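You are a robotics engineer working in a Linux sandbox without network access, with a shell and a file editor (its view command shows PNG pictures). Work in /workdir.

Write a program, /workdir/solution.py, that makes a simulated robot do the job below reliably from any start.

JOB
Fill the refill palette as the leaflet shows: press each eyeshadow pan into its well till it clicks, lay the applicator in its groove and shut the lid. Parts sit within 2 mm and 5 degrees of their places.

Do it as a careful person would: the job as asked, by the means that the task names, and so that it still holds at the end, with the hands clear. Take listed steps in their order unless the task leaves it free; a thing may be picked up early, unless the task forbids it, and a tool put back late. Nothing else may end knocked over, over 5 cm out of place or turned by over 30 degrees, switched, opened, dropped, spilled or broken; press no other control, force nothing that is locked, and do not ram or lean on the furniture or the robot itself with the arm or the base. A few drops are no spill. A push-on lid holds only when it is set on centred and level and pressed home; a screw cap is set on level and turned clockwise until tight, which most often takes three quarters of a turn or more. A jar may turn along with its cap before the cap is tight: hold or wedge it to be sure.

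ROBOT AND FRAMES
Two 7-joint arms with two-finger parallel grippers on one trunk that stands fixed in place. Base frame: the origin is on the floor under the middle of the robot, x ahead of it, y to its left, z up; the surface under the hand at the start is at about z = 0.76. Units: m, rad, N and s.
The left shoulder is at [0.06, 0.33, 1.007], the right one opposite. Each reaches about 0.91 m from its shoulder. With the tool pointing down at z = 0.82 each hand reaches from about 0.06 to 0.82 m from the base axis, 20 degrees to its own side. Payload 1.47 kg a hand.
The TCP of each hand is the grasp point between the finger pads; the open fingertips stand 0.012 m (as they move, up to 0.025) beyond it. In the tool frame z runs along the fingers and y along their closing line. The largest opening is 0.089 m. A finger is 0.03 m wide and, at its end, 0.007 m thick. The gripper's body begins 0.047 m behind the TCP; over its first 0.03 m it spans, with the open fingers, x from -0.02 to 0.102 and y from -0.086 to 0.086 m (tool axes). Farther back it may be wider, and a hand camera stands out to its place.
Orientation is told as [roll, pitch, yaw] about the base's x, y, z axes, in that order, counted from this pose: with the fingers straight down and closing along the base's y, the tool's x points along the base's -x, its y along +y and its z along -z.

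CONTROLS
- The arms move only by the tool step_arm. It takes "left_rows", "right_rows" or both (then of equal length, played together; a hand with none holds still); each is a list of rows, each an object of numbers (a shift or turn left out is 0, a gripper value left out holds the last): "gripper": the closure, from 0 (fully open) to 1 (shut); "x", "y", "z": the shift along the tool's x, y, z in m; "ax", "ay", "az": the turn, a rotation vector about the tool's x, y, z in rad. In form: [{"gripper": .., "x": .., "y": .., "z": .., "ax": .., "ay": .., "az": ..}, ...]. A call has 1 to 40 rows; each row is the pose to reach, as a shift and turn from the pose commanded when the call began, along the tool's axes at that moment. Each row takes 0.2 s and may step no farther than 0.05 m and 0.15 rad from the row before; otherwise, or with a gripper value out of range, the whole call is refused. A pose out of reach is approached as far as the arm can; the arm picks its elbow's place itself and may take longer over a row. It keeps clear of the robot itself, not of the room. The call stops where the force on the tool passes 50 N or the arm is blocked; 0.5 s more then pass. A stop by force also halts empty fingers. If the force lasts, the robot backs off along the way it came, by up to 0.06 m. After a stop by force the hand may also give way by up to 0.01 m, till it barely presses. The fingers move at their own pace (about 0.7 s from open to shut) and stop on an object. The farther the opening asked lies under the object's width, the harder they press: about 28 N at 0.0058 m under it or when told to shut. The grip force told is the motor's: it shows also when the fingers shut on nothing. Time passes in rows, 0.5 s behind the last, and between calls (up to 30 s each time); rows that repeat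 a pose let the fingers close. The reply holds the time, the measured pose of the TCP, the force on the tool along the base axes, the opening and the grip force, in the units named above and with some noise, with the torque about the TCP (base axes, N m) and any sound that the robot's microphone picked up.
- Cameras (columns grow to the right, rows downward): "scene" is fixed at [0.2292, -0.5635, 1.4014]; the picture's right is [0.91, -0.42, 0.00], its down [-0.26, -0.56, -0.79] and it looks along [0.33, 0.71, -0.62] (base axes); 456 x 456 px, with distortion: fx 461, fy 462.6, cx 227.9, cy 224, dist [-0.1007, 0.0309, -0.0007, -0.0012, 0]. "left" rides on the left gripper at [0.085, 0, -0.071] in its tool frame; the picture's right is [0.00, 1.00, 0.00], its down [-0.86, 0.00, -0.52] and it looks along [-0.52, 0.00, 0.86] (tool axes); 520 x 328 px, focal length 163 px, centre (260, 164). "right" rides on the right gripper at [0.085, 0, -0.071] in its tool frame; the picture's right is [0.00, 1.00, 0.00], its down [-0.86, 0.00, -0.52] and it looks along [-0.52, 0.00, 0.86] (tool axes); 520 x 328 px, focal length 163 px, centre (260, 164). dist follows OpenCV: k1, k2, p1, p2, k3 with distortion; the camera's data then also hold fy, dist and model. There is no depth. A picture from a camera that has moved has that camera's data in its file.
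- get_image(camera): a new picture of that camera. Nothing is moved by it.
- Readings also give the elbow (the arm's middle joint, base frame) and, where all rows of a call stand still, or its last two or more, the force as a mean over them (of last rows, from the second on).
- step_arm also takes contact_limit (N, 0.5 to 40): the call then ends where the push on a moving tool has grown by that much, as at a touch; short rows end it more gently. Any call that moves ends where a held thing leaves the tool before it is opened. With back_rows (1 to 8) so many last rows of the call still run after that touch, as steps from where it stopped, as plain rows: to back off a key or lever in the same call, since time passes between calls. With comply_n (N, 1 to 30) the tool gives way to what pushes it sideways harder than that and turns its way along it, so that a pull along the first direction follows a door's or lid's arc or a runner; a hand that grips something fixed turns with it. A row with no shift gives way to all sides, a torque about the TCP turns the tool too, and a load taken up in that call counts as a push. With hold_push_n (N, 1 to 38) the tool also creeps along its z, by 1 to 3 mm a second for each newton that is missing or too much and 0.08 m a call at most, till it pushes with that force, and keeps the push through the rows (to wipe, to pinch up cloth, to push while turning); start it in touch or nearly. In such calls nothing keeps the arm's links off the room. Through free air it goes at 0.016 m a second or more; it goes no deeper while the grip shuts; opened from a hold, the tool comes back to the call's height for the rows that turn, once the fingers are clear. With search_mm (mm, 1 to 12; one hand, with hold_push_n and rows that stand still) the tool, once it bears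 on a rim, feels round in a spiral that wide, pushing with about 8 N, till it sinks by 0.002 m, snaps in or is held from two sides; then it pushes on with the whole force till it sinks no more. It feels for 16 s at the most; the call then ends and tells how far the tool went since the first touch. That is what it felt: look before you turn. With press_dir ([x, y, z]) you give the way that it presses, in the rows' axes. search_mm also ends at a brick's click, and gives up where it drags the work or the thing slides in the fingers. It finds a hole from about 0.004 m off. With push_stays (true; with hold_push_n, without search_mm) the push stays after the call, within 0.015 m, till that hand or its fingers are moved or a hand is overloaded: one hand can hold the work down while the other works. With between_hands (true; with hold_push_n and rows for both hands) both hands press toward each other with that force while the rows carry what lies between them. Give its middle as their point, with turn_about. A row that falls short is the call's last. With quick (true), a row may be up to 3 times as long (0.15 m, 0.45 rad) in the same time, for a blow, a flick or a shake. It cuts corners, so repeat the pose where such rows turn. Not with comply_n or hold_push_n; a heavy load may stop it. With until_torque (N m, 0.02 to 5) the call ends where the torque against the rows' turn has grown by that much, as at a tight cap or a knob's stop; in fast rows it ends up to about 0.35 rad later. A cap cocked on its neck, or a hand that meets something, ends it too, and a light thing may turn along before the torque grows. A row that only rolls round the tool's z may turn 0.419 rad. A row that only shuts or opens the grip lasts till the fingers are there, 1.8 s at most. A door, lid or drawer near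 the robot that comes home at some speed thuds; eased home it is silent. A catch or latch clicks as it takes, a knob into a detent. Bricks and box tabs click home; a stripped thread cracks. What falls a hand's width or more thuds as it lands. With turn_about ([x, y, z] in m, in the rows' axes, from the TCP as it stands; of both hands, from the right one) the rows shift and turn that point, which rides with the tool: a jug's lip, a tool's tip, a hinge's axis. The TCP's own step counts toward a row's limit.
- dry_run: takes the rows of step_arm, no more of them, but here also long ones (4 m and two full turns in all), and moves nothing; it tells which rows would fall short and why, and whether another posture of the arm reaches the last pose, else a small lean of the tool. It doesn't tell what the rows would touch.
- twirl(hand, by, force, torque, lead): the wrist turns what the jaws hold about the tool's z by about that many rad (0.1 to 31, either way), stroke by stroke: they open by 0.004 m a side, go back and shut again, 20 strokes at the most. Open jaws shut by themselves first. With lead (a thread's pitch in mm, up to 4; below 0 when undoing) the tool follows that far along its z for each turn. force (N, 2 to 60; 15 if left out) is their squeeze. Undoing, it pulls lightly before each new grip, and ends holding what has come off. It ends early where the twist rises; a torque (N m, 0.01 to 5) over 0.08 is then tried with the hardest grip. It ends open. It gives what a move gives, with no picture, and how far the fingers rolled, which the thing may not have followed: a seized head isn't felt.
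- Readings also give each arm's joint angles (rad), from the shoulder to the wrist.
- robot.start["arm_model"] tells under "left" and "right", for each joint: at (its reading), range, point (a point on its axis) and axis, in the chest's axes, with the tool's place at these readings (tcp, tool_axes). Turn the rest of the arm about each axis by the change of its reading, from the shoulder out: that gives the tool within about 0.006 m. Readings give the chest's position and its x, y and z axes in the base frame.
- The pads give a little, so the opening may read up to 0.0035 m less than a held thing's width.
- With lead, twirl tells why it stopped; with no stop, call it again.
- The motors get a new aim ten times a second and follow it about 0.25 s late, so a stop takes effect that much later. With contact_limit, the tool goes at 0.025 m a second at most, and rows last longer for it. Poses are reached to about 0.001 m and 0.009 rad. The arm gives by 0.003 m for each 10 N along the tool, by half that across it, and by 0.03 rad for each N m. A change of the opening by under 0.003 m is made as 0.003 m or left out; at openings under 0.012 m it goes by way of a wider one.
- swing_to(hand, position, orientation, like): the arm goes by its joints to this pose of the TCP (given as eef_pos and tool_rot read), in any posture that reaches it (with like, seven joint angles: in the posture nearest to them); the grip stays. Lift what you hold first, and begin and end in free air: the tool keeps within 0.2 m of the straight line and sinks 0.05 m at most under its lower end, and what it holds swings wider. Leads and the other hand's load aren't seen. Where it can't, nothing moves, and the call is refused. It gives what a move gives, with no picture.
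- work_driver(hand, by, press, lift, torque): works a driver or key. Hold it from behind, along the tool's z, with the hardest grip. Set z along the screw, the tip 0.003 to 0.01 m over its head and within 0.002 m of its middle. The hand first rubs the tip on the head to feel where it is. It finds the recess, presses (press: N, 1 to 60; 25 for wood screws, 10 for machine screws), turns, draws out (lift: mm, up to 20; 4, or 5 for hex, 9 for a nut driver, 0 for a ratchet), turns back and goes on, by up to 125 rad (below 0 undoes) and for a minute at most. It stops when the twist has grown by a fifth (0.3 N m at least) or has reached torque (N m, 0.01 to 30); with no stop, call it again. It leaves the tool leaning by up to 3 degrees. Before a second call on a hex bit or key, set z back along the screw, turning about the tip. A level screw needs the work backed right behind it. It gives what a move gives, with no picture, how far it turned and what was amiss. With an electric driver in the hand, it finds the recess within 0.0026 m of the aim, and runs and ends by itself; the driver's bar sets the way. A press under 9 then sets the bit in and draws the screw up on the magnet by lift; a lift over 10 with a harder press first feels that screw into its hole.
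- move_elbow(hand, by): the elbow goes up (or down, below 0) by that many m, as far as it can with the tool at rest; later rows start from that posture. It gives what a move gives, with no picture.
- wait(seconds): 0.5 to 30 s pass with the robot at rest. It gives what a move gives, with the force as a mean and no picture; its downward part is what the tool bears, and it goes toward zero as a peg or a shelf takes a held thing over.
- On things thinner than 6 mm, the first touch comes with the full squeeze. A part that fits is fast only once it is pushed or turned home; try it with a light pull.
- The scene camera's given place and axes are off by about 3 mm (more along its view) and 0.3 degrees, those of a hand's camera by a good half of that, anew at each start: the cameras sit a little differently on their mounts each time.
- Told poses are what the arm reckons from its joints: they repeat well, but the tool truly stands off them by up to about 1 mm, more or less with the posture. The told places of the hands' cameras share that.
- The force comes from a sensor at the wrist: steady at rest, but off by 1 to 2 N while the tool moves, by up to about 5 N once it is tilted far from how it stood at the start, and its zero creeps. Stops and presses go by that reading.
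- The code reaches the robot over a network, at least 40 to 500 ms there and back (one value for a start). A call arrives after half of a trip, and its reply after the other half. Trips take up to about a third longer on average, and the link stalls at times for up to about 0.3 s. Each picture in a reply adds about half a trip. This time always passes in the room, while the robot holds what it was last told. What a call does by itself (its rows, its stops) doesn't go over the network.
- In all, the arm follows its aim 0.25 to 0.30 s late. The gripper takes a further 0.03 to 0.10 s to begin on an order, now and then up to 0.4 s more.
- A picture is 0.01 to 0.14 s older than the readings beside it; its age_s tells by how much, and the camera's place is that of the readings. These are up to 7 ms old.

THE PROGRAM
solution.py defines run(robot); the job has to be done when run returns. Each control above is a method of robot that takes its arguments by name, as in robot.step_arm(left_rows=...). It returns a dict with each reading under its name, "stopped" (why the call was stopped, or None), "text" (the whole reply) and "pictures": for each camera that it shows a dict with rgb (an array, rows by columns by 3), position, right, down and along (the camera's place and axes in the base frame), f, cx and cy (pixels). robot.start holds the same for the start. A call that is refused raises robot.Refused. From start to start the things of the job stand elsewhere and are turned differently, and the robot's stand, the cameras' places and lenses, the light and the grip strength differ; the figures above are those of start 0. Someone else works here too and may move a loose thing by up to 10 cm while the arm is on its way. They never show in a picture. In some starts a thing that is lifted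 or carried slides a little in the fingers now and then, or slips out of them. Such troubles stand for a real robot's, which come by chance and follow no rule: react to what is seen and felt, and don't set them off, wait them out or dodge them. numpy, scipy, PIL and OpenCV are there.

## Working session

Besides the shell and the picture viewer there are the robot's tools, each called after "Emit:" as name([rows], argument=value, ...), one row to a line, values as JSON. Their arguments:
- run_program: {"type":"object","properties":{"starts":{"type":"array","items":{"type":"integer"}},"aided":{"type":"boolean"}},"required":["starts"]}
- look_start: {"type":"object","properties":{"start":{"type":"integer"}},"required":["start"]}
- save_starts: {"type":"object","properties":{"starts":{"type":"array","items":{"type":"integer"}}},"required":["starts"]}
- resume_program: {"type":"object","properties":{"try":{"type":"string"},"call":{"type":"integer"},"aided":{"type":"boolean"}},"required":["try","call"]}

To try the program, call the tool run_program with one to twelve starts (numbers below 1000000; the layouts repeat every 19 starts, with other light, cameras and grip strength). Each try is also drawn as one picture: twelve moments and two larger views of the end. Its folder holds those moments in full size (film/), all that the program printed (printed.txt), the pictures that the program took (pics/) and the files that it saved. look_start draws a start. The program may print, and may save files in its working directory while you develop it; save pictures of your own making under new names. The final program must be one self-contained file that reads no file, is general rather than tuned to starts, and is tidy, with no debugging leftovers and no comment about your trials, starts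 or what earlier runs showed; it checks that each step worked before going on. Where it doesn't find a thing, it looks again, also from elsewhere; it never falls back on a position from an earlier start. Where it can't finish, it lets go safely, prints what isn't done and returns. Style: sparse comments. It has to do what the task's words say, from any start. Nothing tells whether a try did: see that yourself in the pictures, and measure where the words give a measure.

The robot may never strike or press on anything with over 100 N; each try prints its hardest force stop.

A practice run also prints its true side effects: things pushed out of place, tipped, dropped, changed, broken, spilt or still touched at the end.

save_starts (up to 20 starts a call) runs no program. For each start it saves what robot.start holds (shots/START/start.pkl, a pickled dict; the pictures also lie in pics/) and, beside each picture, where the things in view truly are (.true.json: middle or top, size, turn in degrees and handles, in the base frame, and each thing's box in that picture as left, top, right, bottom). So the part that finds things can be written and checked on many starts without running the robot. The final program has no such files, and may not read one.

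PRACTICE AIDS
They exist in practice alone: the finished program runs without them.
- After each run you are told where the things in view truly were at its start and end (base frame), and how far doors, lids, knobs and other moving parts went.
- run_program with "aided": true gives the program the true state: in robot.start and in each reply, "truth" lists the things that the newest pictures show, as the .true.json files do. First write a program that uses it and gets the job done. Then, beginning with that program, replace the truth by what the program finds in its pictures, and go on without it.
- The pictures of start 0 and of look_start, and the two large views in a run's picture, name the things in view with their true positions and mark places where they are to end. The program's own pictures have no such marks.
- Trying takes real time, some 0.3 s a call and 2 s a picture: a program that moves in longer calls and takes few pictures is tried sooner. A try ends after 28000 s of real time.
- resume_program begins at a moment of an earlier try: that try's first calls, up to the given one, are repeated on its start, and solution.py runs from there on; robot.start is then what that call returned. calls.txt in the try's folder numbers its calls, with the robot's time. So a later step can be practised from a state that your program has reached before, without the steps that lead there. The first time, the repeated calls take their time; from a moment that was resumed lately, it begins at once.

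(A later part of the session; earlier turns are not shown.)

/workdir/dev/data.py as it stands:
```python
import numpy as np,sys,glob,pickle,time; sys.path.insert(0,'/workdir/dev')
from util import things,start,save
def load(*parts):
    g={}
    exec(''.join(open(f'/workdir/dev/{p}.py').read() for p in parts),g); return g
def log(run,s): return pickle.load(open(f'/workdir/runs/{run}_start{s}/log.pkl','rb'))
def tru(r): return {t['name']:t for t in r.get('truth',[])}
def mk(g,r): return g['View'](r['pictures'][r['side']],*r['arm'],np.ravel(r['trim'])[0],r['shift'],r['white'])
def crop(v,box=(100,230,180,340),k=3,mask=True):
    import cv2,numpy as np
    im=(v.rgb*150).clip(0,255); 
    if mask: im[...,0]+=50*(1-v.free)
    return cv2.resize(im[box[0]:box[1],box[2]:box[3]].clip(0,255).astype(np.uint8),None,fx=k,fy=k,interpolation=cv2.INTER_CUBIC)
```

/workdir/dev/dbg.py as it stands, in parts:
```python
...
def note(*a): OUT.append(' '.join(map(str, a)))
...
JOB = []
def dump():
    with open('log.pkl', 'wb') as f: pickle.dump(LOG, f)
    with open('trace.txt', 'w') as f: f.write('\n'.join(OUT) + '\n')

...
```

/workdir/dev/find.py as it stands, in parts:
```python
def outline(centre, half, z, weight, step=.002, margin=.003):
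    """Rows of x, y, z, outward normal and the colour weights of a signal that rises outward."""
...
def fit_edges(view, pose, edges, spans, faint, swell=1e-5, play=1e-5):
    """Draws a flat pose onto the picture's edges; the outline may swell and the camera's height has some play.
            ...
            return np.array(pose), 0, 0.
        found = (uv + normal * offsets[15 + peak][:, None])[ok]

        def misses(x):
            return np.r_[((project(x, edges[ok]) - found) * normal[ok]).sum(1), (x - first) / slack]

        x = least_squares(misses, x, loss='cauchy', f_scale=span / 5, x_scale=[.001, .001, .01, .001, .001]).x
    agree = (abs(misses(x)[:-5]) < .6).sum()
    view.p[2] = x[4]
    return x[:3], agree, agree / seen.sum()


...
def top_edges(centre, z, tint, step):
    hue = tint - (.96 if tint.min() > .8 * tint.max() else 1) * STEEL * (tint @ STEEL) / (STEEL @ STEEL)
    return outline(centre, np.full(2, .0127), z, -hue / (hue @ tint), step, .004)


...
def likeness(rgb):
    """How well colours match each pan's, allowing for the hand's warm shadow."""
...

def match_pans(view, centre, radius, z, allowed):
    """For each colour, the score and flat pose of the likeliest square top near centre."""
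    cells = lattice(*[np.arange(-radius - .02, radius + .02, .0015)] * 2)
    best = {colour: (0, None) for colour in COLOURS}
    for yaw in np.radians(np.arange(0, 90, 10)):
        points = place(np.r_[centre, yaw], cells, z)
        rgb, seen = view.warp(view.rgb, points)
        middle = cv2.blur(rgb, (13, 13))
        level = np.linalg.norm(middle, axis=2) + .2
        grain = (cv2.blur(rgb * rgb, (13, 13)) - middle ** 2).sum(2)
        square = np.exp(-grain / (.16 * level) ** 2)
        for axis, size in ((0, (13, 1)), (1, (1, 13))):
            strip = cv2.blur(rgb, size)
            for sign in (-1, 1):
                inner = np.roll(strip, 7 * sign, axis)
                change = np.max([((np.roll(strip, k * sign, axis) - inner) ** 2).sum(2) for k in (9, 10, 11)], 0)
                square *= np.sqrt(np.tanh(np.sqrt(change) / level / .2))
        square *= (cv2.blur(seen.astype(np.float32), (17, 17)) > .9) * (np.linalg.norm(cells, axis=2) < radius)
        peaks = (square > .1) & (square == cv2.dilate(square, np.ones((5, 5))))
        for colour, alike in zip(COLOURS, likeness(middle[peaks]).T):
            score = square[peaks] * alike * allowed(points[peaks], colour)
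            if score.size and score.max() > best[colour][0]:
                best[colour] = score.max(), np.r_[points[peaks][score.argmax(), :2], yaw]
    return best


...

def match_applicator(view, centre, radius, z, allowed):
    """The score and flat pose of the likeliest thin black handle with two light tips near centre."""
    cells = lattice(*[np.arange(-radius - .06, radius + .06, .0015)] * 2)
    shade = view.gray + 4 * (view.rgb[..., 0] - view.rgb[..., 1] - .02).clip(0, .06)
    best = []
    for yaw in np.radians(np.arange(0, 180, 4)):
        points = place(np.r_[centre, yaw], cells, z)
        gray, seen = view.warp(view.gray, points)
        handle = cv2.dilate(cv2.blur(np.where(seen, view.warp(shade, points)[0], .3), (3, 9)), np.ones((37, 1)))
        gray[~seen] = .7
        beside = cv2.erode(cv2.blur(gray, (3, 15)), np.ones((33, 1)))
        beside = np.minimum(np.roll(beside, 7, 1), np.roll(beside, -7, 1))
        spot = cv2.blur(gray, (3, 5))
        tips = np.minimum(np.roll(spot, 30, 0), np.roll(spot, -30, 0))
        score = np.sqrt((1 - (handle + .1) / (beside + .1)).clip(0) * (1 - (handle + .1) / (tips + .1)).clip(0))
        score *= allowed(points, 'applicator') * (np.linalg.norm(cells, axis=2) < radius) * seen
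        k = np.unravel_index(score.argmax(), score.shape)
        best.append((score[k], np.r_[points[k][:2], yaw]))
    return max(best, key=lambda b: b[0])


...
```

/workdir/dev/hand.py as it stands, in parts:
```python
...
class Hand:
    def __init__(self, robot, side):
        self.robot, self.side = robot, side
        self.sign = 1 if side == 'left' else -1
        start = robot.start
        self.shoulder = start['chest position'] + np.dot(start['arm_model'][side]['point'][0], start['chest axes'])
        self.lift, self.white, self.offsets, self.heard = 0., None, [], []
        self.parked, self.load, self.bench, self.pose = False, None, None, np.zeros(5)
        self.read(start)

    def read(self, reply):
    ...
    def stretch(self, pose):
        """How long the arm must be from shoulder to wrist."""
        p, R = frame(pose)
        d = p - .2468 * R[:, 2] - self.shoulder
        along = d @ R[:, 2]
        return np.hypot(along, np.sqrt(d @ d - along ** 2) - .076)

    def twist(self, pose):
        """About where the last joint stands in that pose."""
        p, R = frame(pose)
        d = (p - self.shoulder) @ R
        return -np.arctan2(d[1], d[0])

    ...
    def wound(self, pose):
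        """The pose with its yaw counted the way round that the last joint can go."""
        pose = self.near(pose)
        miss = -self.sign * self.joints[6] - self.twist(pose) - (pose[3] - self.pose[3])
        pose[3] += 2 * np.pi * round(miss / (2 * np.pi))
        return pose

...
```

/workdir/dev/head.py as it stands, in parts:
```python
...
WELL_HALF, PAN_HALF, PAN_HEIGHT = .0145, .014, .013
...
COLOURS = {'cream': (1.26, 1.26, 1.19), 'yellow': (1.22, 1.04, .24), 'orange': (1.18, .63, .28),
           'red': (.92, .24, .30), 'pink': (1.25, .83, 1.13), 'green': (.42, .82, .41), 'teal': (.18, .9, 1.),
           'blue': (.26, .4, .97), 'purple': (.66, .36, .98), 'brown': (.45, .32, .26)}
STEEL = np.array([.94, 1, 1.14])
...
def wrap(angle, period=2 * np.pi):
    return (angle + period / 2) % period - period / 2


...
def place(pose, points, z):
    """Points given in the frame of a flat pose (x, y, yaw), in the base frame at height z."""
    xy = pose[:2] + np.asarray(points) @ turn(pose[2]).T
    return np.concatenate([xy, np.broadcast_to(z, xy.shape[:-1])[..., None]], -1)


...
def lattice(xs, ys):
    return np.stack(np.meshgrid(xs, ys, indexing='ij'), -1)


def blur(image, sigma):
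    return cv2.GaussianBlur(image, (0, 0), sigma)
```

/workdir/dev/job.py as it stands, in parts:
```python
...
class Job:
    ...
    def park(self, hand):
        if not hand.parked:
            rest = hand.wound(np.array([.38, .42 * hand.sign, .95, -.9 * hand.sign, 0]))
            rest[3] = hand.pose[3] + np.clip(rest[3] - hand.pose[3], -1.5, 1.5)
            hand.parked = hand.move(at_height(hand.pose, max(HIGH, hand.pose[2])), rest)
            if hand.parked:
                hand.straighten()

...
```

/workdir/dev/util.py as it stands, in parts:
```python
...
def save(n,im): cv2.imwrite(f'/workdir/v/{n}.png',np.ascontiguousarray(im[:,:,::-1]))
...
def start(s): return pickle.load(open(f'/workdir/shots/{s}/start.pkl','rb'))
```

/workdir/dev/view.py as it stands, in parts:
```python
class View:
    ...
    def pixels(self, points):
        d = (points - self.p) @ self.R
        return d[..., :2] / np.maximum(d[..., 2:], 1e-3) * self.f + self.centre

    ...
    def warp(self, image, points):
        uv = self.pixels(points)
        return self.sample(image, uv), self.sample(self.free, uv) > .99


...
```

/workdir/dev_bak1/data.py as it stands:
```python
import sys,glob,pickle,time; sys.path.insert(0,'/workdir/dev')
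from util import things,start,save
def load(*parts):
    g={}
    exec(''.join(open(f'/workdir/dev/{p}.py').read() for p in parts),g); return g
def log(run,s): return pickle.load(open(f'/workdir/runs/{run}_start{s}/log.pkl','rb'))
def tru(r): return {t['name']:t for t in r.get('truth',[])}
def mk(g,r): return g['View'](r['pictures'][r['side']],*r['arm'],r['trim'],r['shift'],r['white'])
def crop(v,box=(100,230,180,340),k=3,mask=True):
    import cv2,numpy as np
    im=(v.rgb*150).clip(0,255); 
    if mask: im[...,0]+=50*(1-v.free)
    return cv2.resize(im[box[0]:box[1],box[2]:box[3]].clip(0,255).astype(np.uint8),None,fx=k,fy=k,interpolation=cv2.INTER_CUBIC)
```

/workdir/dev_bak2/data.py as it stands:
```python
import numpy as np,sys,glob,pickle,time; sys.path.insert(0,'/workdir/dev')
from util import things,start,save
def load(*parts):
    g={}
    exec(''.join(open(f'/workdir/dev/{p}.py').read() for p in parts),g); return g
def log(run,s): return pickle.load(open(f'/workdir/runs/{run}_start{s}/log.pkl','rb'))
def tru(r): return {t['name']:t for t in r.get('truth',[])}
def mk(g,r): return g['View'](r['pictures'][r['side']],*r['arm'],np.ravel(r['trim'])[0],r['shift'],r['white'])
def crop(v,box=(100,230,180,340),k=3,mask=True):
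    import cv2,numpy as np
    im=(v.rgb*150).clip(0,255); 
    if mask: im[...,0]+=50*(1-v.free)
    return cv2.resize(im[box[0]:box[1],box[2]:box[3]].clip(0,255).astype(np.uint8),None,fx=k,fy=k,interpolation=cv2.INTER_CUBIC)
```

View /workdir/v/a.png

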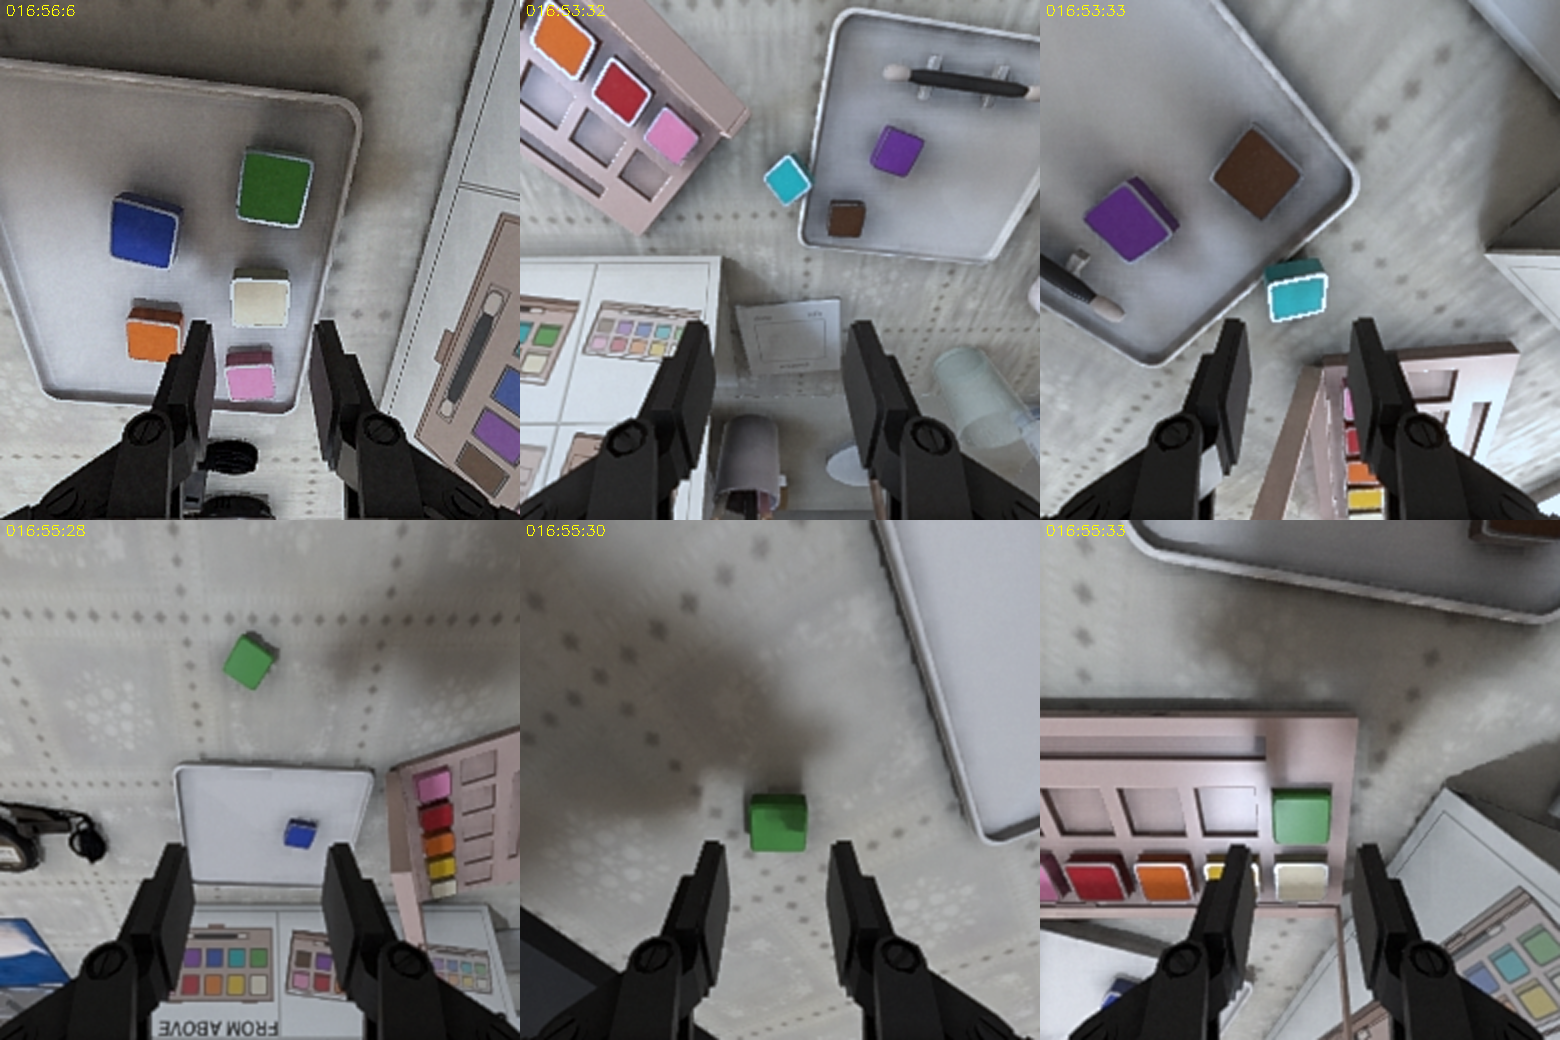

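```bash
cd /workdir; python - <<'E'
p='dev/find.py'; s=open(p).read()
a=s.index("def match_pans("); b=s.index("def match_applicator(")
s=s[:a]+'''def match_pans(view, centre, radius, z, breadth=PAN_HALF):
    """Even oblongs with four edges near centre, a pan's length long: their flat poses and scores for each colour."""
    cells = lattice(*[np.arange(-radius - .02, radius + .02, .0015)] * 2)
    sizes = [round(half / .0015) - 2 for half in (breadth, PAN_HALF)]
    window = tuple(2 * n - 1 for n in sizes[::-1])
    poses, scores = [], []
    for yaw in np.radians(np.arange(0, 90 if breadth == PAN_HALF else 180, 10)):
        points = place(np.r_[centre, yaw], cells, z)
        rgb, seen = view.warp(view.rgb, points)
        middle = cv2.blur(rgb, window)
        level = np.linalg.norm(middle, axis=2) + .2
        grain = (cv2.blur(rgb * rgb, window) - middle ** 2).sum(2)
        oblong = 1 / (1 + grain / (.16 * level) ** 2)
        for axis, (n, along) in enumerate(zip(sizes, ((window[0], 1), (1, window[1])))):
            strip = cv2.blur(rgb, along)
            for sign in (-1, 1):
                inner = np.roll(strip, n * sign, axis)
                change = np.max([((np.roll(strip, (n + k) * sign, axis) - inner) ** 2).sum(2) for k in (2, 3, 4)], 0)
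                oblong *= np.sqrt(np.tanh(np.sqrt(change) / level / .2))
        oblong *= (cv2.blur(seen.astype(np.float32), (17, 17)) > .9) * (np.linalg.norm(cells, axis=2) < radius)
        peaks = (oblong > .1) & (oblong == cv2.dilate(oblong, np.ones((5, 5))))
        poses.append(np.c_[points[peaks][:, :2], np.full(peaks.sum(), yaw)])
        scores.append(oblong[peaks][:, None] * likeness(middle[peaks]))
    return np.vstack(poses), dict(zip(COLOURS, np.vstack(scores).T))


def fit_pan(view, pose, z):
    tint = view.warp(view.rgb, place(pose, lattice(*[np.linspace(-.007, .007, 8)] * 2), z))[0].mean((0, 1))
    return fit_edges(view, pose, top_edges(np.zeros(2), z, tint, .001), (3, 2, 1.5), .02, swell=.002)


'''+s[b:]
s=s.replace("    view.p[2] = x[4]\n","    view.p[2] = x[4]\n    view.swell = x[3]  #dbg\n")
open(p,'w').write(s)
E
cat > t5.py <<'E'
import sys,time,glob,os; sys.path.insert(0,'dev')
from data import *
G=load('head','view','find','hand')
globals().update({k:v for k,v in G.items() if not k.startswith('__') and k not in('log',)})
rows=[]
for d in sorted(glob.glob('runs/01[456]_*')):
    run,s=d[5:8],int(d.split('start')[1])
    if not os.path.exists(d+'/log.pkl'): continue
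    for k,(tag,r) in enumerate(log(run,s)):
        if not tag.startswith('above') or 'appl' in tag: continue
        c=tag.split()[1]; t=tru(r).get(c+' eyeshadow pan')
        if c not in('cream','brown','pink') and k%3: continue
        if not t or t['tilt'] not in (0,1,180): continue
        v=mk(G,r); z=t['foot_top_z'][1]; tip=r['arm'][0][:2]
        if np.linalg.norm(tip-t['centre'][:2])>.07: continue
        poses,sc=match_pans(v,np.array(t['centre'][:2]),.05,z); sc=sc[c]
        tr=(0,0,0,0,0); fa=(0,0,0,0)
        for i in np.argsort(-sc)[:8]:
            if sc[i]<.05: break
            p,n,sh=fit_pan(v,poses[i],z)
            ok=np.linalg.norm(p[:2]-t['centre'][:2])<.005 and abs(wrap(p[2]-np.radians(t['yaw']),np.pi/2))<.07
            q=sc[i]*sh**3
            if ok and q>tr[0]: tr=(q,sc[i],n,sh,v.swell*1000)
            if not ok and q>fa[0]: fa=(q,sc[i],n,sh)
        rows.append((c,f'{run}:{s}:{k}',t['tilt'],tr,fa))
for c in COLOURS:
    R=[r for r in rows if r[0]==c and r[2]<90]
    T=np.array([r[3] for r in R]); F=np.array([r[4] for r in R])
    print(c,len(R),'true min',T.min(0).round(2),'swell max',T[:,4].max().round(2),'false max',F.max(0).round(2))
for r in rows:
    if r[3][0]<r[4][0]+.2 or r[2]>90: print(r[:3],np.round(r[3],2),np.round(r[4],2))
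E
python t5.py
```

```text
cream 27 true min [ 0.    0.    0.    0.   -0.04] swell max 1.62 false max [ 0.14  0.59 42.    0.74]
yellow 3 true min [6.9e-01 6.9e-01 7.6e+01 1.0e+00 6.0e-02] swell max 0.15 false max [0 0 0 0]
orange 11 true min [ 0.74  0.74 76.    1.   -0.66] swell max 0.22 false max [ 0.57  0.74 75.    0.99]
red 11 true min [ 0.58  0.58 76.    1.   -1.13] swell max 0.14 false max [ 0.36  0.8  62.    0.82]
pink 25 true min [ 0.54  0.54 76.    1.   -0.34] swell max 0.46 false max [ 0.32  0.45 76.    1.  ]
green 9 true min [ 0.75  0.75 76.    1.   -0.3 ] swell max 0.03 false max [ 0.69  0.7  76.    1.  ]
teal 10 true min [ 0.41  0.41 76.    1.   -0.61] swell max 0.24 false max [ 0.5   0.61 71.    0.93]
blue 2 true min [7.5e-01 7.5e-01 7.6e+01 1.0e+00 1.0e-02] swell max 0.39 false max [0 0 0 0]
purple 16 true min [ 0.51  0.51 76.    1.   -0.45] swell max 0.33 false max [ 0.25  0.68 65.    0.86]
brown 21 true min [ 0.33  0.37 72.    0.95 -2.21] swell max 0.29 false max [ 0.42  0.86 67.    0.88]
('cream', '014:41:8', 0) [ 0.2   0.45 58.    0.76  0.67] [3.0e-02 2.9e-01 3.7e+01 4.9e-01]
('green', '015:45:45', 0) [ 0.85  0.85 76.    1.   -0.08] [ 0.69  0.69 76.    1.  ]
('green', '016:55:33', 180) [0 0 0 0 0] [0 0 0 0]
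('green', '016:55:39', 180) [0 0 0 0 0] [0 0 0 0]
('green', '016:55:45', 180) [0 0 0 0 0] [0 0 0 0]
('green', '016:55:51', 180) [0 0 0 0 0] [0 0 0 0]
('green', '016:55:57', 180) [0 0 0 0 0] [0 0 0 0]
('green', '016:55:63', 180) [0 0 0 0 0] [0 0 0 0]
('cream', '016:56:7', 0) [0 0 0 0 0] [1.0e-02 1.0e-01 3.8e+01 5.0e-01]
```

```bash
cd /workdir; cat > t6.py <<'E'
import sys; sys.path.insert(0,'dev')
from data import *
G=load('head','view','find','hand')
globals().update({k:v for k,v in G.items() if not k.startswith('__') and k not in('log',)})
ims=[]
for a in sys.argv[1:]:
    run,s,k=a.split(':'); tag,r=log(run,int(s))[int(k)]; v=mk(G,r)
    c=tag.split()[1]; t=tru(r).get(c+' eyeshadow pan'); z=t['foot_top_z'][1]
    uv=v.pixels(np.r_[t['centre'][:2],z]).round().astype(int); K=4
    box=(uv[1]-40,uv[1]+40,uv[0]-40,uv[0]+40); im=np.ascontiguousarray(crop(v,box,K,False))
    poses,sc=match_pans(v,np.array(t['centre'][:2]),.05,z); sc=sc[c]; out=[]
    for i in np.argsort(-sc)[:8]:
        if sc[i]<.05: break
        p,n,sh=fit_pan(v,poses[i],z); out.append((round(sc[i],2),round(sh,2),round(v.swell*1000,1),np.round((p[:2]-t['centre'][:2])*1000).tolist(),round(np.degrees(wrap(p[2]-np.radians(t['yaw']),np.pi/2)))))
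        for q in v.pixels(place(p,np.array([[-1,-1],[1,-1],[1,1],[-1,1]])*.0127,z)): cv2.circle(im,tuple(((q-[box[2],box[0]]+.5)*K).round().astype(int).tolist()),2,(255,0,0),-1)
    print(a,t['tilt'],str(out[:5]).replace('np.float64','').replace('np.float32','')); ims.append(im)
while len(ims)%4: ims.append(ims[0]*0)
save('a',np.vstack([np.hstack(ims[i:i+4]) for i in range(0,len(ims),4)]))
E
python t6.py 014:41:8 015:45:45 016:55:30 016:55:33 016:56:6 016:53:33 015:52:9 016:54:6
```

```text
014:41:8 0 [((0.45), (0.76), (0.7), [-3.0, 2.0], 1), ((0.4), (0.76), (0.7), [-3.0, 2.0], 1), ((0.35), (0.82), (0.7), [-3.0, 2.0], 1), ((0.34), (0.78), (0.7), [-3.0, 2.0], 1), ((0.29), (0.49), (1.6), [-2.0, 1.0], 17)]
015:45:45 0 [((0.85), (1.0), (-0.1), [-0.0, -2.0], 0), ((0.84), (1.0), (-0.1), [-0.0, -2.0], 0), ((0.8), (1.0), (-0.1), [-0.0, -2.0], 0), ((0.8), (1.0), (-0.1), [-0.0, -2.0], 0), ((0.76), (1.0), (0.0), [-0.0, -2.0], 0)]Traceback (most recent call last):
  File "/workdir/t6.py", line 8, in <module>
    c=tag.split()[1]; t=tru(r).get(c+' eyeshadow pan'); z=t['foot_top_z'][1]
                                                          ~^^^^^^^^^^^^^^
TypeError: 'NoneType' object is not subscriptable
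```

View /workdir/v/a.png

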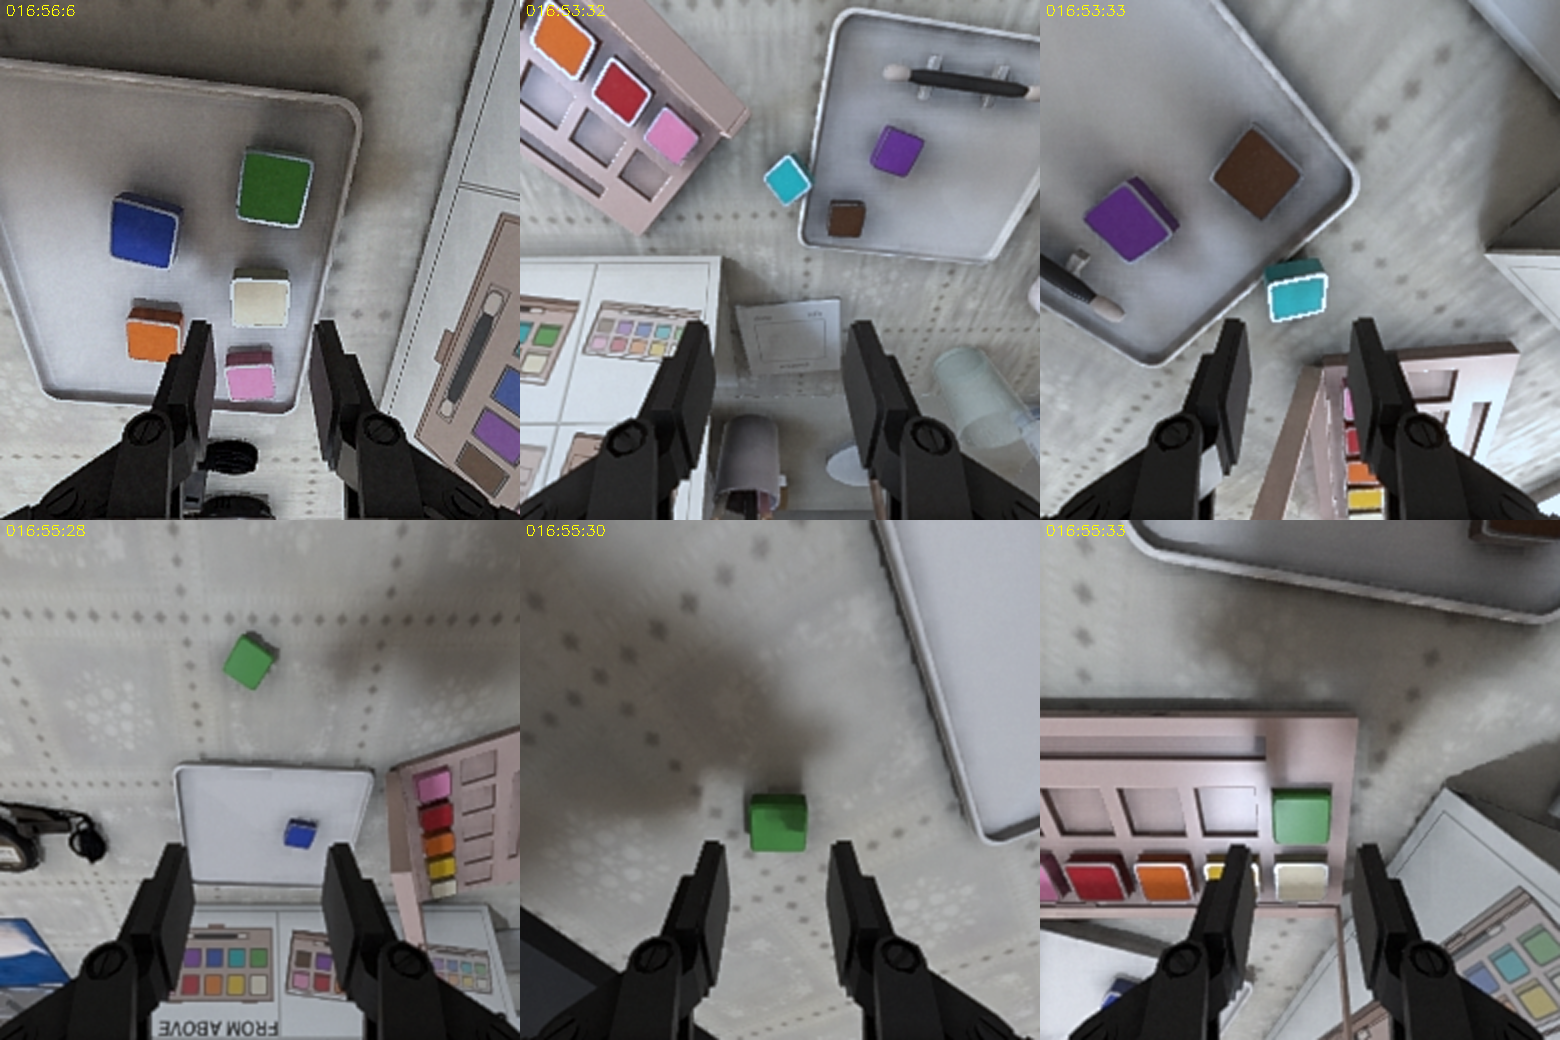

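```bash
cd /workdir; python - <<'E'
s=open('t6.py').read()
s=s.replace("t=tru(r).get(c+' eyeshadow pan');","t=[t for _,q in log(run,int(s))[:int(k)+1] if (t:=tru(q).get(c+' eyeshadow pan'))][-1];").replace("out[:5]","out[:1]+out[4:7]")
open('t6.py','w').write(s)
E
python t6.py 014:41:8 015:45:45 016:55:30 016:55:33 016:56:6 016:53:33 015:52:9 016:54:6
```

```text
014:41:8 0 [((0.45), (0.76), (0.7), [-3.0, 2.0], 1), ((0.29), (0.49), (1.6), [-2.0, 1.0], 17), ((0.28), (0.79), (0.9), [-3.0, 2.0], 0), ((0.28), (0.8), (0.8), [-3.0, 2.0], 2)]
015:45:45 0 [((0.85), (1.0), (-0.1), [-0.0, -2.0], 0), ((0.76), (1.0), (0.0), [-0.0, -2.0], 0), ((0.74), (1.0), (-0.0), [-0.0, -2.0], 0), ((0.69), (1.0), (2.6), [-3.0, -4.0], 1)]
016:55:30 180 [((0.63), (1.0), (0.8), [-0.0, 0.0], 0), ((0.51), (1.0), (1.0), [-0.0, 0.0], 0), ((0.45), (1.0), (1.3), [-0.0, 0.0], 2), ((0.4), (1.0), (1.1), [-0.0, 0.0], -2)]
016:55:33 180 []
016:56:6 0 [((0.43), (0.47), (0.1), [-15.0, 32.0], -33), ((0.35), (0.41), (-0.4), [-16.0, 33.0], -22), ((0.34), (0.45), (0.0), [-15.0, 32.0], -34), ((0.33), (0.39), (0.2), [-13.0, 32.0], -42)]
016:53:33 22 [((0.11), (0.55), (-1.6), [4.0, 1.0], -4), ((0.07), (0.57), (-1.6), [4.0, 1.0], -5), ((0.06), (0.51), (0.2), [7.0, 5.0], 16)]
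015:52:9 0 [((0.68), (0.88), (-0.2), [-4.0, 2.0], 1), ((0.5), (1.0), (1.6), [-2.0, 0.0], 0), ((0.47), (1.0), (1.6), [-2.0, 0.0], 0), ((0.34), (1.0), (1.6), [-2.0, 0.0], 0)]
016:54:6 0 [((0.86), (1.0), (0.0), [0.0, -1.0], -1), ((0.74), (1.0), (0.0), [0.0, -1.0], -1), ((0.7), (1.0), (0.0), [0.0, -1.0], 0), ((0.62), (0.47), (0.4), [0.0, -1.0], -2)]
```

View /workdir/v/a.png

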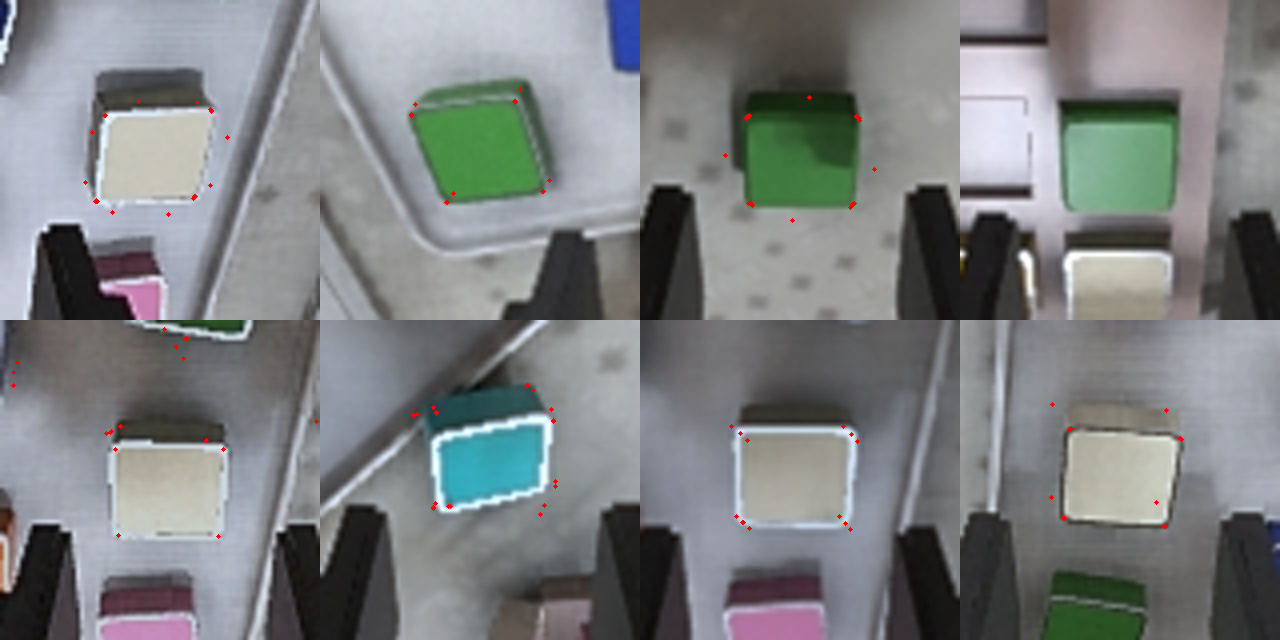

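```bash
cd /workdir; cat > t7.py <<'E'
import sys,glob,os; sys.path.insert(0,'dev')
from data import *
G=load('head','view','find','hand')
globals().update({k:v for k,v in G.items() if not k.startswith('__') and k not in('log',)})
D=[]
for d in sorted(glob.glob('runs/01[2456]_*')):
    run,s=d[5:8],int(d.split('start')[1])
    if not os.path.exists(d+'/log.pkl'): continue
    L=log(run,s); last={}
    for k,(tag,r) in enumerate(L):
        t=tru(r).get('cream eyeshadow pan')
        if tag in('above cream',) and t and np.linalg.norm(r['arm'][0][:2]-t['centre'][:2])<.02 and 'white' in r: D.append((f'{run}:{s}:{k}',r,t))
print(len(D))
def variant(v,pose,z,f,norm):
    if norm: v.rgb=v.rgb/(v.rgb.mean(2,keepdims=True)+norm)
    tint=v.warp(v.rgb,place(pose,lattice(*[np.linspace(-.007,.007,8)]*2),z))[0].mean((0,1))
    hue=tint-f*STEEL*(tint@STEEL)/(STEEL@STEEL)
    return fit_edges(v,pose,outline(np.zeros(2),np.full(2,.0127),z,-hue/(hue@tint),.001,.004),(3,2,1.5),.02,swell=.002)
rng=np.random.default_rng(0)
for f,norm in ((.96,0),(1,0),(1.02,0),(1,.1),(1,.5)):
    out=[]
    for n,r,t in D:
        z=t['foot_top_z'][1]; p0=np.r_[t['centre'][:2],np.radians(t['yaw'])]; R=[]
        for i in range(4):
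            v=mk(G,r); p,c,sh=variant(v,p0+rng.uniform(-1,1,3)*[.002,.002,.08],z,f,norm); R.append([*((p-p0)[:2]@r['arm'][1][:2,:2]*1000),sh,getattr(v,'swell',0)*1000])
        R=np.array(R); out.append(f"{np.ptp(R[:,:2],axis=0).max():.1f}/{R[:,2].min():.2f}/{np.median(R[:,3]):.1f}/{np.median(R[:,0]):.1f}")
    print(f,norm,' '.join(out))
E
python t7.py
```

```text
18
0.96 0 0.0/1.00/-0.2/-0.7 0.0/1.00/-0.1/1.1 0.0/1.00/0.1/-1.5 1.6/0.96/0.7/0.4 0.0/1.00/0.1/0.0 0.0/1.00/-0.0/-0.3 0.0/1.00/0.0/-0.9 0.0/1.00/-0.0/1.1 0.0/1.00/0.1/1.9 0.0/1.00/0.1/-1.5 0.0/1.00/-0.0/-1.3 0.0/1.00/1.6/0.1 0.0/1.00/0.2/1.6 1.7/0.72/1.5/0.7 0.0/1.00/0.0/1.0 0.0/1.00/0.0/0.7 4.8/0.53/-0.2/2.4 1.3/0.74/0.8/-2.3
1 0 0.0/1.00/-0.1/-0.8 0.0/1.00/0.1/0.9 0.0/1.00/0.2/-1.5 0.0/0.96/-0.1/1.5 0.0/1.00/0.2/-0.1 0.0/1.00/0.0/-0.3 0.0/1.00/0.1/-1.0 0.0/1.00/0.1/1.0 0.0/1.00/0.2/1.8 0.1/1.00/0.3/-1.8 0.0/1.00/0.0/-1.4 0.0/1.00/-0.3/0.3 0.0/1.00/0.2/1.5 0.0/1.00/-0.2/0.3 0.0/0.83/-0.1/0.7 0.0/1.00/0.1/0.6 4.3/0.50/0.0/1.9 0.0/1.00/-0.1/-2.7
1.02 0 0.1/0.82/0.8/-1.1 0.1/0.91/1.0/0.4 0.1/0.91/1.1/-2.0 0.0/1.00/1.5/1.2 0.0/0.97/-0.0/0.2 0.0/0.97/1.1/-0.5 0.0/0.97/-0.0/-0.8 0.1/0.93/1.2/0.6 0.0/1.00/0.1/2.0 0.0/1.00/0.1/-1.4 0.0/1.00/-0.0/-1.2 0.0/1.00/1.8/0.1 0.0/1.00/0.1/1.8 0.0/0.86/1.7/0.4 0.0/1.00/0.1/1.1 0.0/1.00/-0.0/0.8 0.0/1.00/1.1/2.0 0.0/0.92/1.6/-3.0
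1 0.1 0.0/0.92/0.5/-1.2 0.1/0.93/0.8/0.7 0.1/0.97/0.8/-1.8 0.0/1.00/-0.1/1.3 1.2/0.66/1.0/-0.5 0.0/1.00/0.8/-0.3 0.1/0.75/0.7/-2.4 0.0/0.97/0.8/0.8 2.1/0.72/0.7/0.2 7.3/0.72/1.0/-2.6 0.0/0.96/1.3/-1.4 4.1/0.54/-0.3/0.2 0.9/0.74/1.2/0.9 0.0/1.00/-0.2/0.2 2.7/0.75/1.2/-1.1 0.0/0.97/1.4/0.5 0.1/1.00/1.0/2.1 0.0/1.00/-0.1/-2.9
1 0.5 0.0/1.00/0.2/-1.0 0.0/0.99/0.5/0.7 0.0/0.96/0.4/-1.6 0.0/1.00/-0.1/1.3 0.2/0.79/0.7/-0.8 0.0/1.00/0.2/-0.4 0.0/1.00/0.2/-1.1 0.0/0.99/0.5/0.9 0.1/0.80/0.9/0.9 2.5/0.72/1.3/-2.4 2.1/0.75/1.1/-2.5 0.0/1.00/-0.3/0.2 0.1/0.88/0.8/0.5 3.8/0.49/-0.3/0.2 1.4/0.96/0.7/0.3 0.0/0.95/1.3/0.5 0.0/1.00/0.6/2.3 7.3/0.86/-0.1/-2.8
```

```bash
cd /workdir; python - <<'E'
p='dev/find.py'; s=open(p).read()
s=s.replace("hue = tint - (.96 if tint.min() > .8 * tint.max() else 1) * STEEL","hue = tint - STEEL")
open(p,'w').write(s)
import sys; sys.path.insert(0,'dev')
from util import *
print([j for j in start(0)['arm_model']['left']['range']])
E
cat > dev/x2.py <<'E'
def run(robot):
    job = Job(robot); JOB.append(job)
    for h in job.hands: job.park(h)
    h = job.hands[0]
    first = True
    for x in (.31, .36, .42, .5):
        for y in (.1, .2, .3):
            out = []
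            for yaw in np.radians(np.arange(0, 360, 45)):
                g = h.wound(np.array([x, y, .8, yaw, 0.]))
                poses = [h.pose + (g - h.pose) * k / 3 for k in (1, 2, 3)] + [np.r_[x, y, .768, g[3], .35], np.r_[x, y, .776, g[3], -.3], np.r_[x, y, .776, g[3], -1.]]
                rows = []
                for p, R in map(frame, poses):
                    row = np.r_[(p - h.p) @ h.R, Rotation.from_matrix(h.R.T @ R).as_rotvec()]
                    rows.append(dict(zip(('x', 'y', 'z', 'ax', 'ay', 'az'), row.tolist())))
                try: t = robot.dry_run(left_rows=rows)['text']
                except robot.Refused as e: t = 'REF ' + str(e)
                if first and 'short' in t and 'row 6' in t: print(t[:500]); first = False
                note(x, y, round(np.degrees(yaw)), t[:400])
                bad = re.findall(r'row (\d): ([^(;]*)', t)
                out.append(f"{np.degrees(yaw):.0f}:" + (','.join(a + b[:8].replace('joint ', 'j') for a, b in bad[:1]) or 'OK') + f"[{h.stretch(poses[3]):.2f},{h.stretch(poses[5]):.2f},{h.twist(poses[5]):.1f}]")
            print(x, y, ' '.join(out))
    dump()
E
cd dev; cat head.py dbg.py view.py find.py hand.py job.py x2.py > ../solution.py
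```

```text
[[-3.05433, 3.05433], [-2.02458, 2.05949], [-3.05433, 3.05433], [-0.05236, 3.15905], [-3.05433, 3.05433], [-1.65806, 3.10669], [-3.05433, 3.05433]]
```

Emit:
run_program(starts=[0], aided=true)

```text
start 0: the program ran to its end; ended at 16 s after 100 calls; force stops 0; side effects: none; picture: runs/017_start0/film.png
truly, at the start (base frame, m): refill palette middle [0.513, 0.096, 0.765], turned 158.0 degrees; eyeshadow applicator middle [0.535, 0.297, 0.775], turned -72.0 degrees; cream eyeshadow pan middle [0.615, -0.147, 0.77], turned -89.0 degrees; yellow eyeshadow pan middle [0.569, 0.34, 0.77], turned -61.0 degrees; orange eyeshadow pan middle [0.56, -0.175, 0.77], turned -96.0 degrees; red eyeshadow pan middle [0.613, 0.381, 0.77], turned -82.0 degrees; pink eyeshadow pan middle [0.613, -0.202, 0.77], turned -82.0 degrees; green eyeshadow pan middle [0.617, -0.092, 0.77], turned -96.0 degrees; teal eyeshadow pan middle [0.63, 0.328, 0.77], turned -75.0 degrees; blue eyeshadow pan middle [0.562, -0.115, 0.77], turned -103.0 degrees; purple eyeshadow pan middle [0.588, 0.283, 0.77], turned -82.0 degrees; brown eyeshadow pan middle [0.647, 0.276, 0.77], turned -68.0 degrees; refill palette lid middle [0.483, 0.021, 0.823], turned to 105.0 degrees (shut 0.0, open 105.0); left refill tray middle [0.584, 0.313, 0.765], turned -72.0 degrees; right refill tray middle [0.567, -0.145, 0.765], turned -92.0 degrees; stopwatch lanyard middle [0.533, -0.289, 0.763]
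truly, at the end (base frame, m): refill palette middle [0.513, 0.096, 0.765], turned 158.0 degrees; eyeshadow applicator middle [0.535, 0.297, 0.775], turned -72.0 degrees; cream eyeshadow pan middle [0.615, -0.147, 0.77], turned -89.0 degrees; yellow eyeshadow pan middle [0.569, 0.34, 0.77], turned -61.0 degrees; orange eyeshadow pan middle [0.56, -0.175, 0.77], turned -96.0 degrees; red eyeshadow pan middle [0.613, 0.381, 0.77], turned -82.0 degrees; pink eyeshadow pan middle [0.613, -0.202, 0.77], turned -82.0 degrees; green eyeshadow pan middle [0.617, -0.092, 0.77], turned -96.0 degrees; teal eyeshadow pan middle [0.63, 0.328, 0.77], turned -75.0 degrees; blue eyeshadow pan middle [0.562, -0.115, 0.77], turned -103.0 degrees; purple eyeshadow pan middle [0.588, 0.283, 0.77], turned -82.0 degrees; brown eyeshadow pan middle [0.647, 0.276, 0.77], turned -68.0 degrees; stopwatch lanyard middle [0.524, -0.36, 0.762]; stopwatch lanyard middle [0.529, -0.352, 0.763]; whistle middle [0.539, -0.316, 0.769], turned -100.0 degrees; stopwatch middle [0.572, -0.367, 0.769], turned -94.0 degrees
truly, parts that move: refill palette lid turns from 0 (shut) to 105 (open) degrees: 105 at the start, 105 to 105 on the way, 105 at the end
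,2.5] 45:OK[0.27,0.36,2.1] 90:OK[0.34,0.19,1.8] 135:OK[0.36,0.15,2.2] 180:OK[0.34,0.17,-1.8] 225:OK[0.28,0.34,-2.1] 270:4j7 [0.21,0.47,-2.5] 315:OK[0.18,0.53,-3.1]
left hand would fall short: row 6 (row 6: the arm would meet the robot's body; short by 0.003 m and 0.122 rad; no clear posture reaches the last pose from here; it does with the tool turned by [-0.105, 0.105, -0.227] rad about the base axes)
0.31 0.2 0:OK[0.13,0.45,2.8] 45:OK[0.19,0.36,2.3] 90:OK[0.26,0.21,2.0] 135:6the arm [0.30,0.08,2.1] 180:6the arm [0.30,0.09,-2.0] 225:OK[0.25,0.24,-2.1] 270:3j2,[0.18,0.39,-2.4] 315:OK[0.12,0.46,-2.9]
0.31 0.3 0:4j4 [0.09,0.44,3.1] 45:OK[0.13,0.38,2.5] 90:OK[0.21,0.26,2.2] 135:6j4 [0.26,0.10,2.1] 180:6j4 [0.28,0.06,-2.7] 225:OK[0.25,0.15,-2.1] 270:3j2,[0.18,0.30,-2.3] 315:4j7 [0.11,0.41,-2.7]
0.36 0.1 0:OK[0.24,0.53,2.6] 45:OK[0.30,0.41,2.1] 90:OK[0.37,0.24,1.8] 135:OK[0.40,0.17,1.4] 180:OK[0.38,0.19,-1.7] 225:OK[0.33,0.35,-2.0] 270:4j7 [0.25,0.50,-2.4] 315:OK[0.21,0.56,-3.0]
0.36 0.2 0:OK[0.17,0.50,2.8] 45:OK[0.23,0.41,2.3] 90:OK[0.30,0.25,2.0] 135:OK[0.35,0.12,1.8] 180:OK[0.34,0.12,-1.8] 225:OK[0.30,0.26,-2.0] 270:3j2,[0.23,0.41,-2.3] 315:OK[0.17,0.50,-2.8]
0.36 0.3 0:OK[0.14,0.49,3.1] 45:OK[0.18,0.43,2.5] 90:OK[0.25,0.30,2.1] 135:OK[0.31,0.14,1.9] 180:6the arm [0.33,0.11,-2.4] 225:OK[0.30,0.17,-1.9] 270:3j2,[0.23,0.34,-2.2] 315:4j7 [0.16,0.45,-2.6]
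0.42 0.1 0:OK[0.28,0.59,2.6] 45:OK[0.34,0.47,2.1] 90:OK[0.41,0.29,1.8] 135:OK[0.45,0.21,1.2] 180:OK[0.44,0.22,-1.6] 225:OK[0.38,0.37,-1.9] 270:3j7 [0.31,0.53,-2.3] 315:OK[0.27,0.61,-2.9]
0.42 0.2 0:OK[0.22,0.56,2.8] 45:OK[0.28,0.47,2.3] 90:OK[0.35,0.31,1.9] 135:OK[0.40,0.17,1.6] 180:OK[0.40,0.17,-1.6] 225:OK[0.36,0.29,-1.9] 270:3j2,[0.29,0.45,-2.2] 315:OK[0.23,0.55,-2.7]
0.42 0.3 0:OK[0.20,0.55,3.1] 45:OK[0.23,0.49,2.4] 90:OK[0.31,0.35,2.0] 135:OK[0.37,0.18,1.8] 180:OK[0.39,0.16,-1.6] 225:OK[0.36,0.21,-1.8] 270:3j2,[0.29,0.38,-2.1] 315:OK[0.22,0.51,-2.5]
0.5 0.1 0:6the arm [0.34,0.66,2.7] 45:OK[0.40,0.54,2.1] 90:OK[0.47,0.37,1.7] 135:OK[0.52,0.27,1.2] 180:OK[0.51,0.27,-1.4] 225:OK[0.46,0.41,-1.8] 270:3j7 [0.39,0.58,-2.2] 315:6j7 [0.34,0.68,-2.8]
0.5 0.2 0:OK[0.30,0.64,2.8] 45:OK[0.35,0.55,2.2] 90:OK[0.42,0.38,1.8] 135:OK[0.47,0.24,1.5] 180:OK[0.48,0.23,-1.2] 225:OK[0.44,0.34,-1.8] 270:3j7 [0.37,0.51,-2.1] 315:OK[0.31,0.62,-2.7]
0.5 0.3 0:OK[0.28,0.63,3.1] 45:OK[0.31,0.56,2.4] 90:OK[0.38,0.42,2.0] 135:OK[0.44,0.25,1.6] 180:OK[0.46,0.22,-0.6] 225:OK[0.44,0.28,-1.7] 270:3j7 [0.37,0.45,-2.0] 315:OK[0.30,0.58,-2.5]
```

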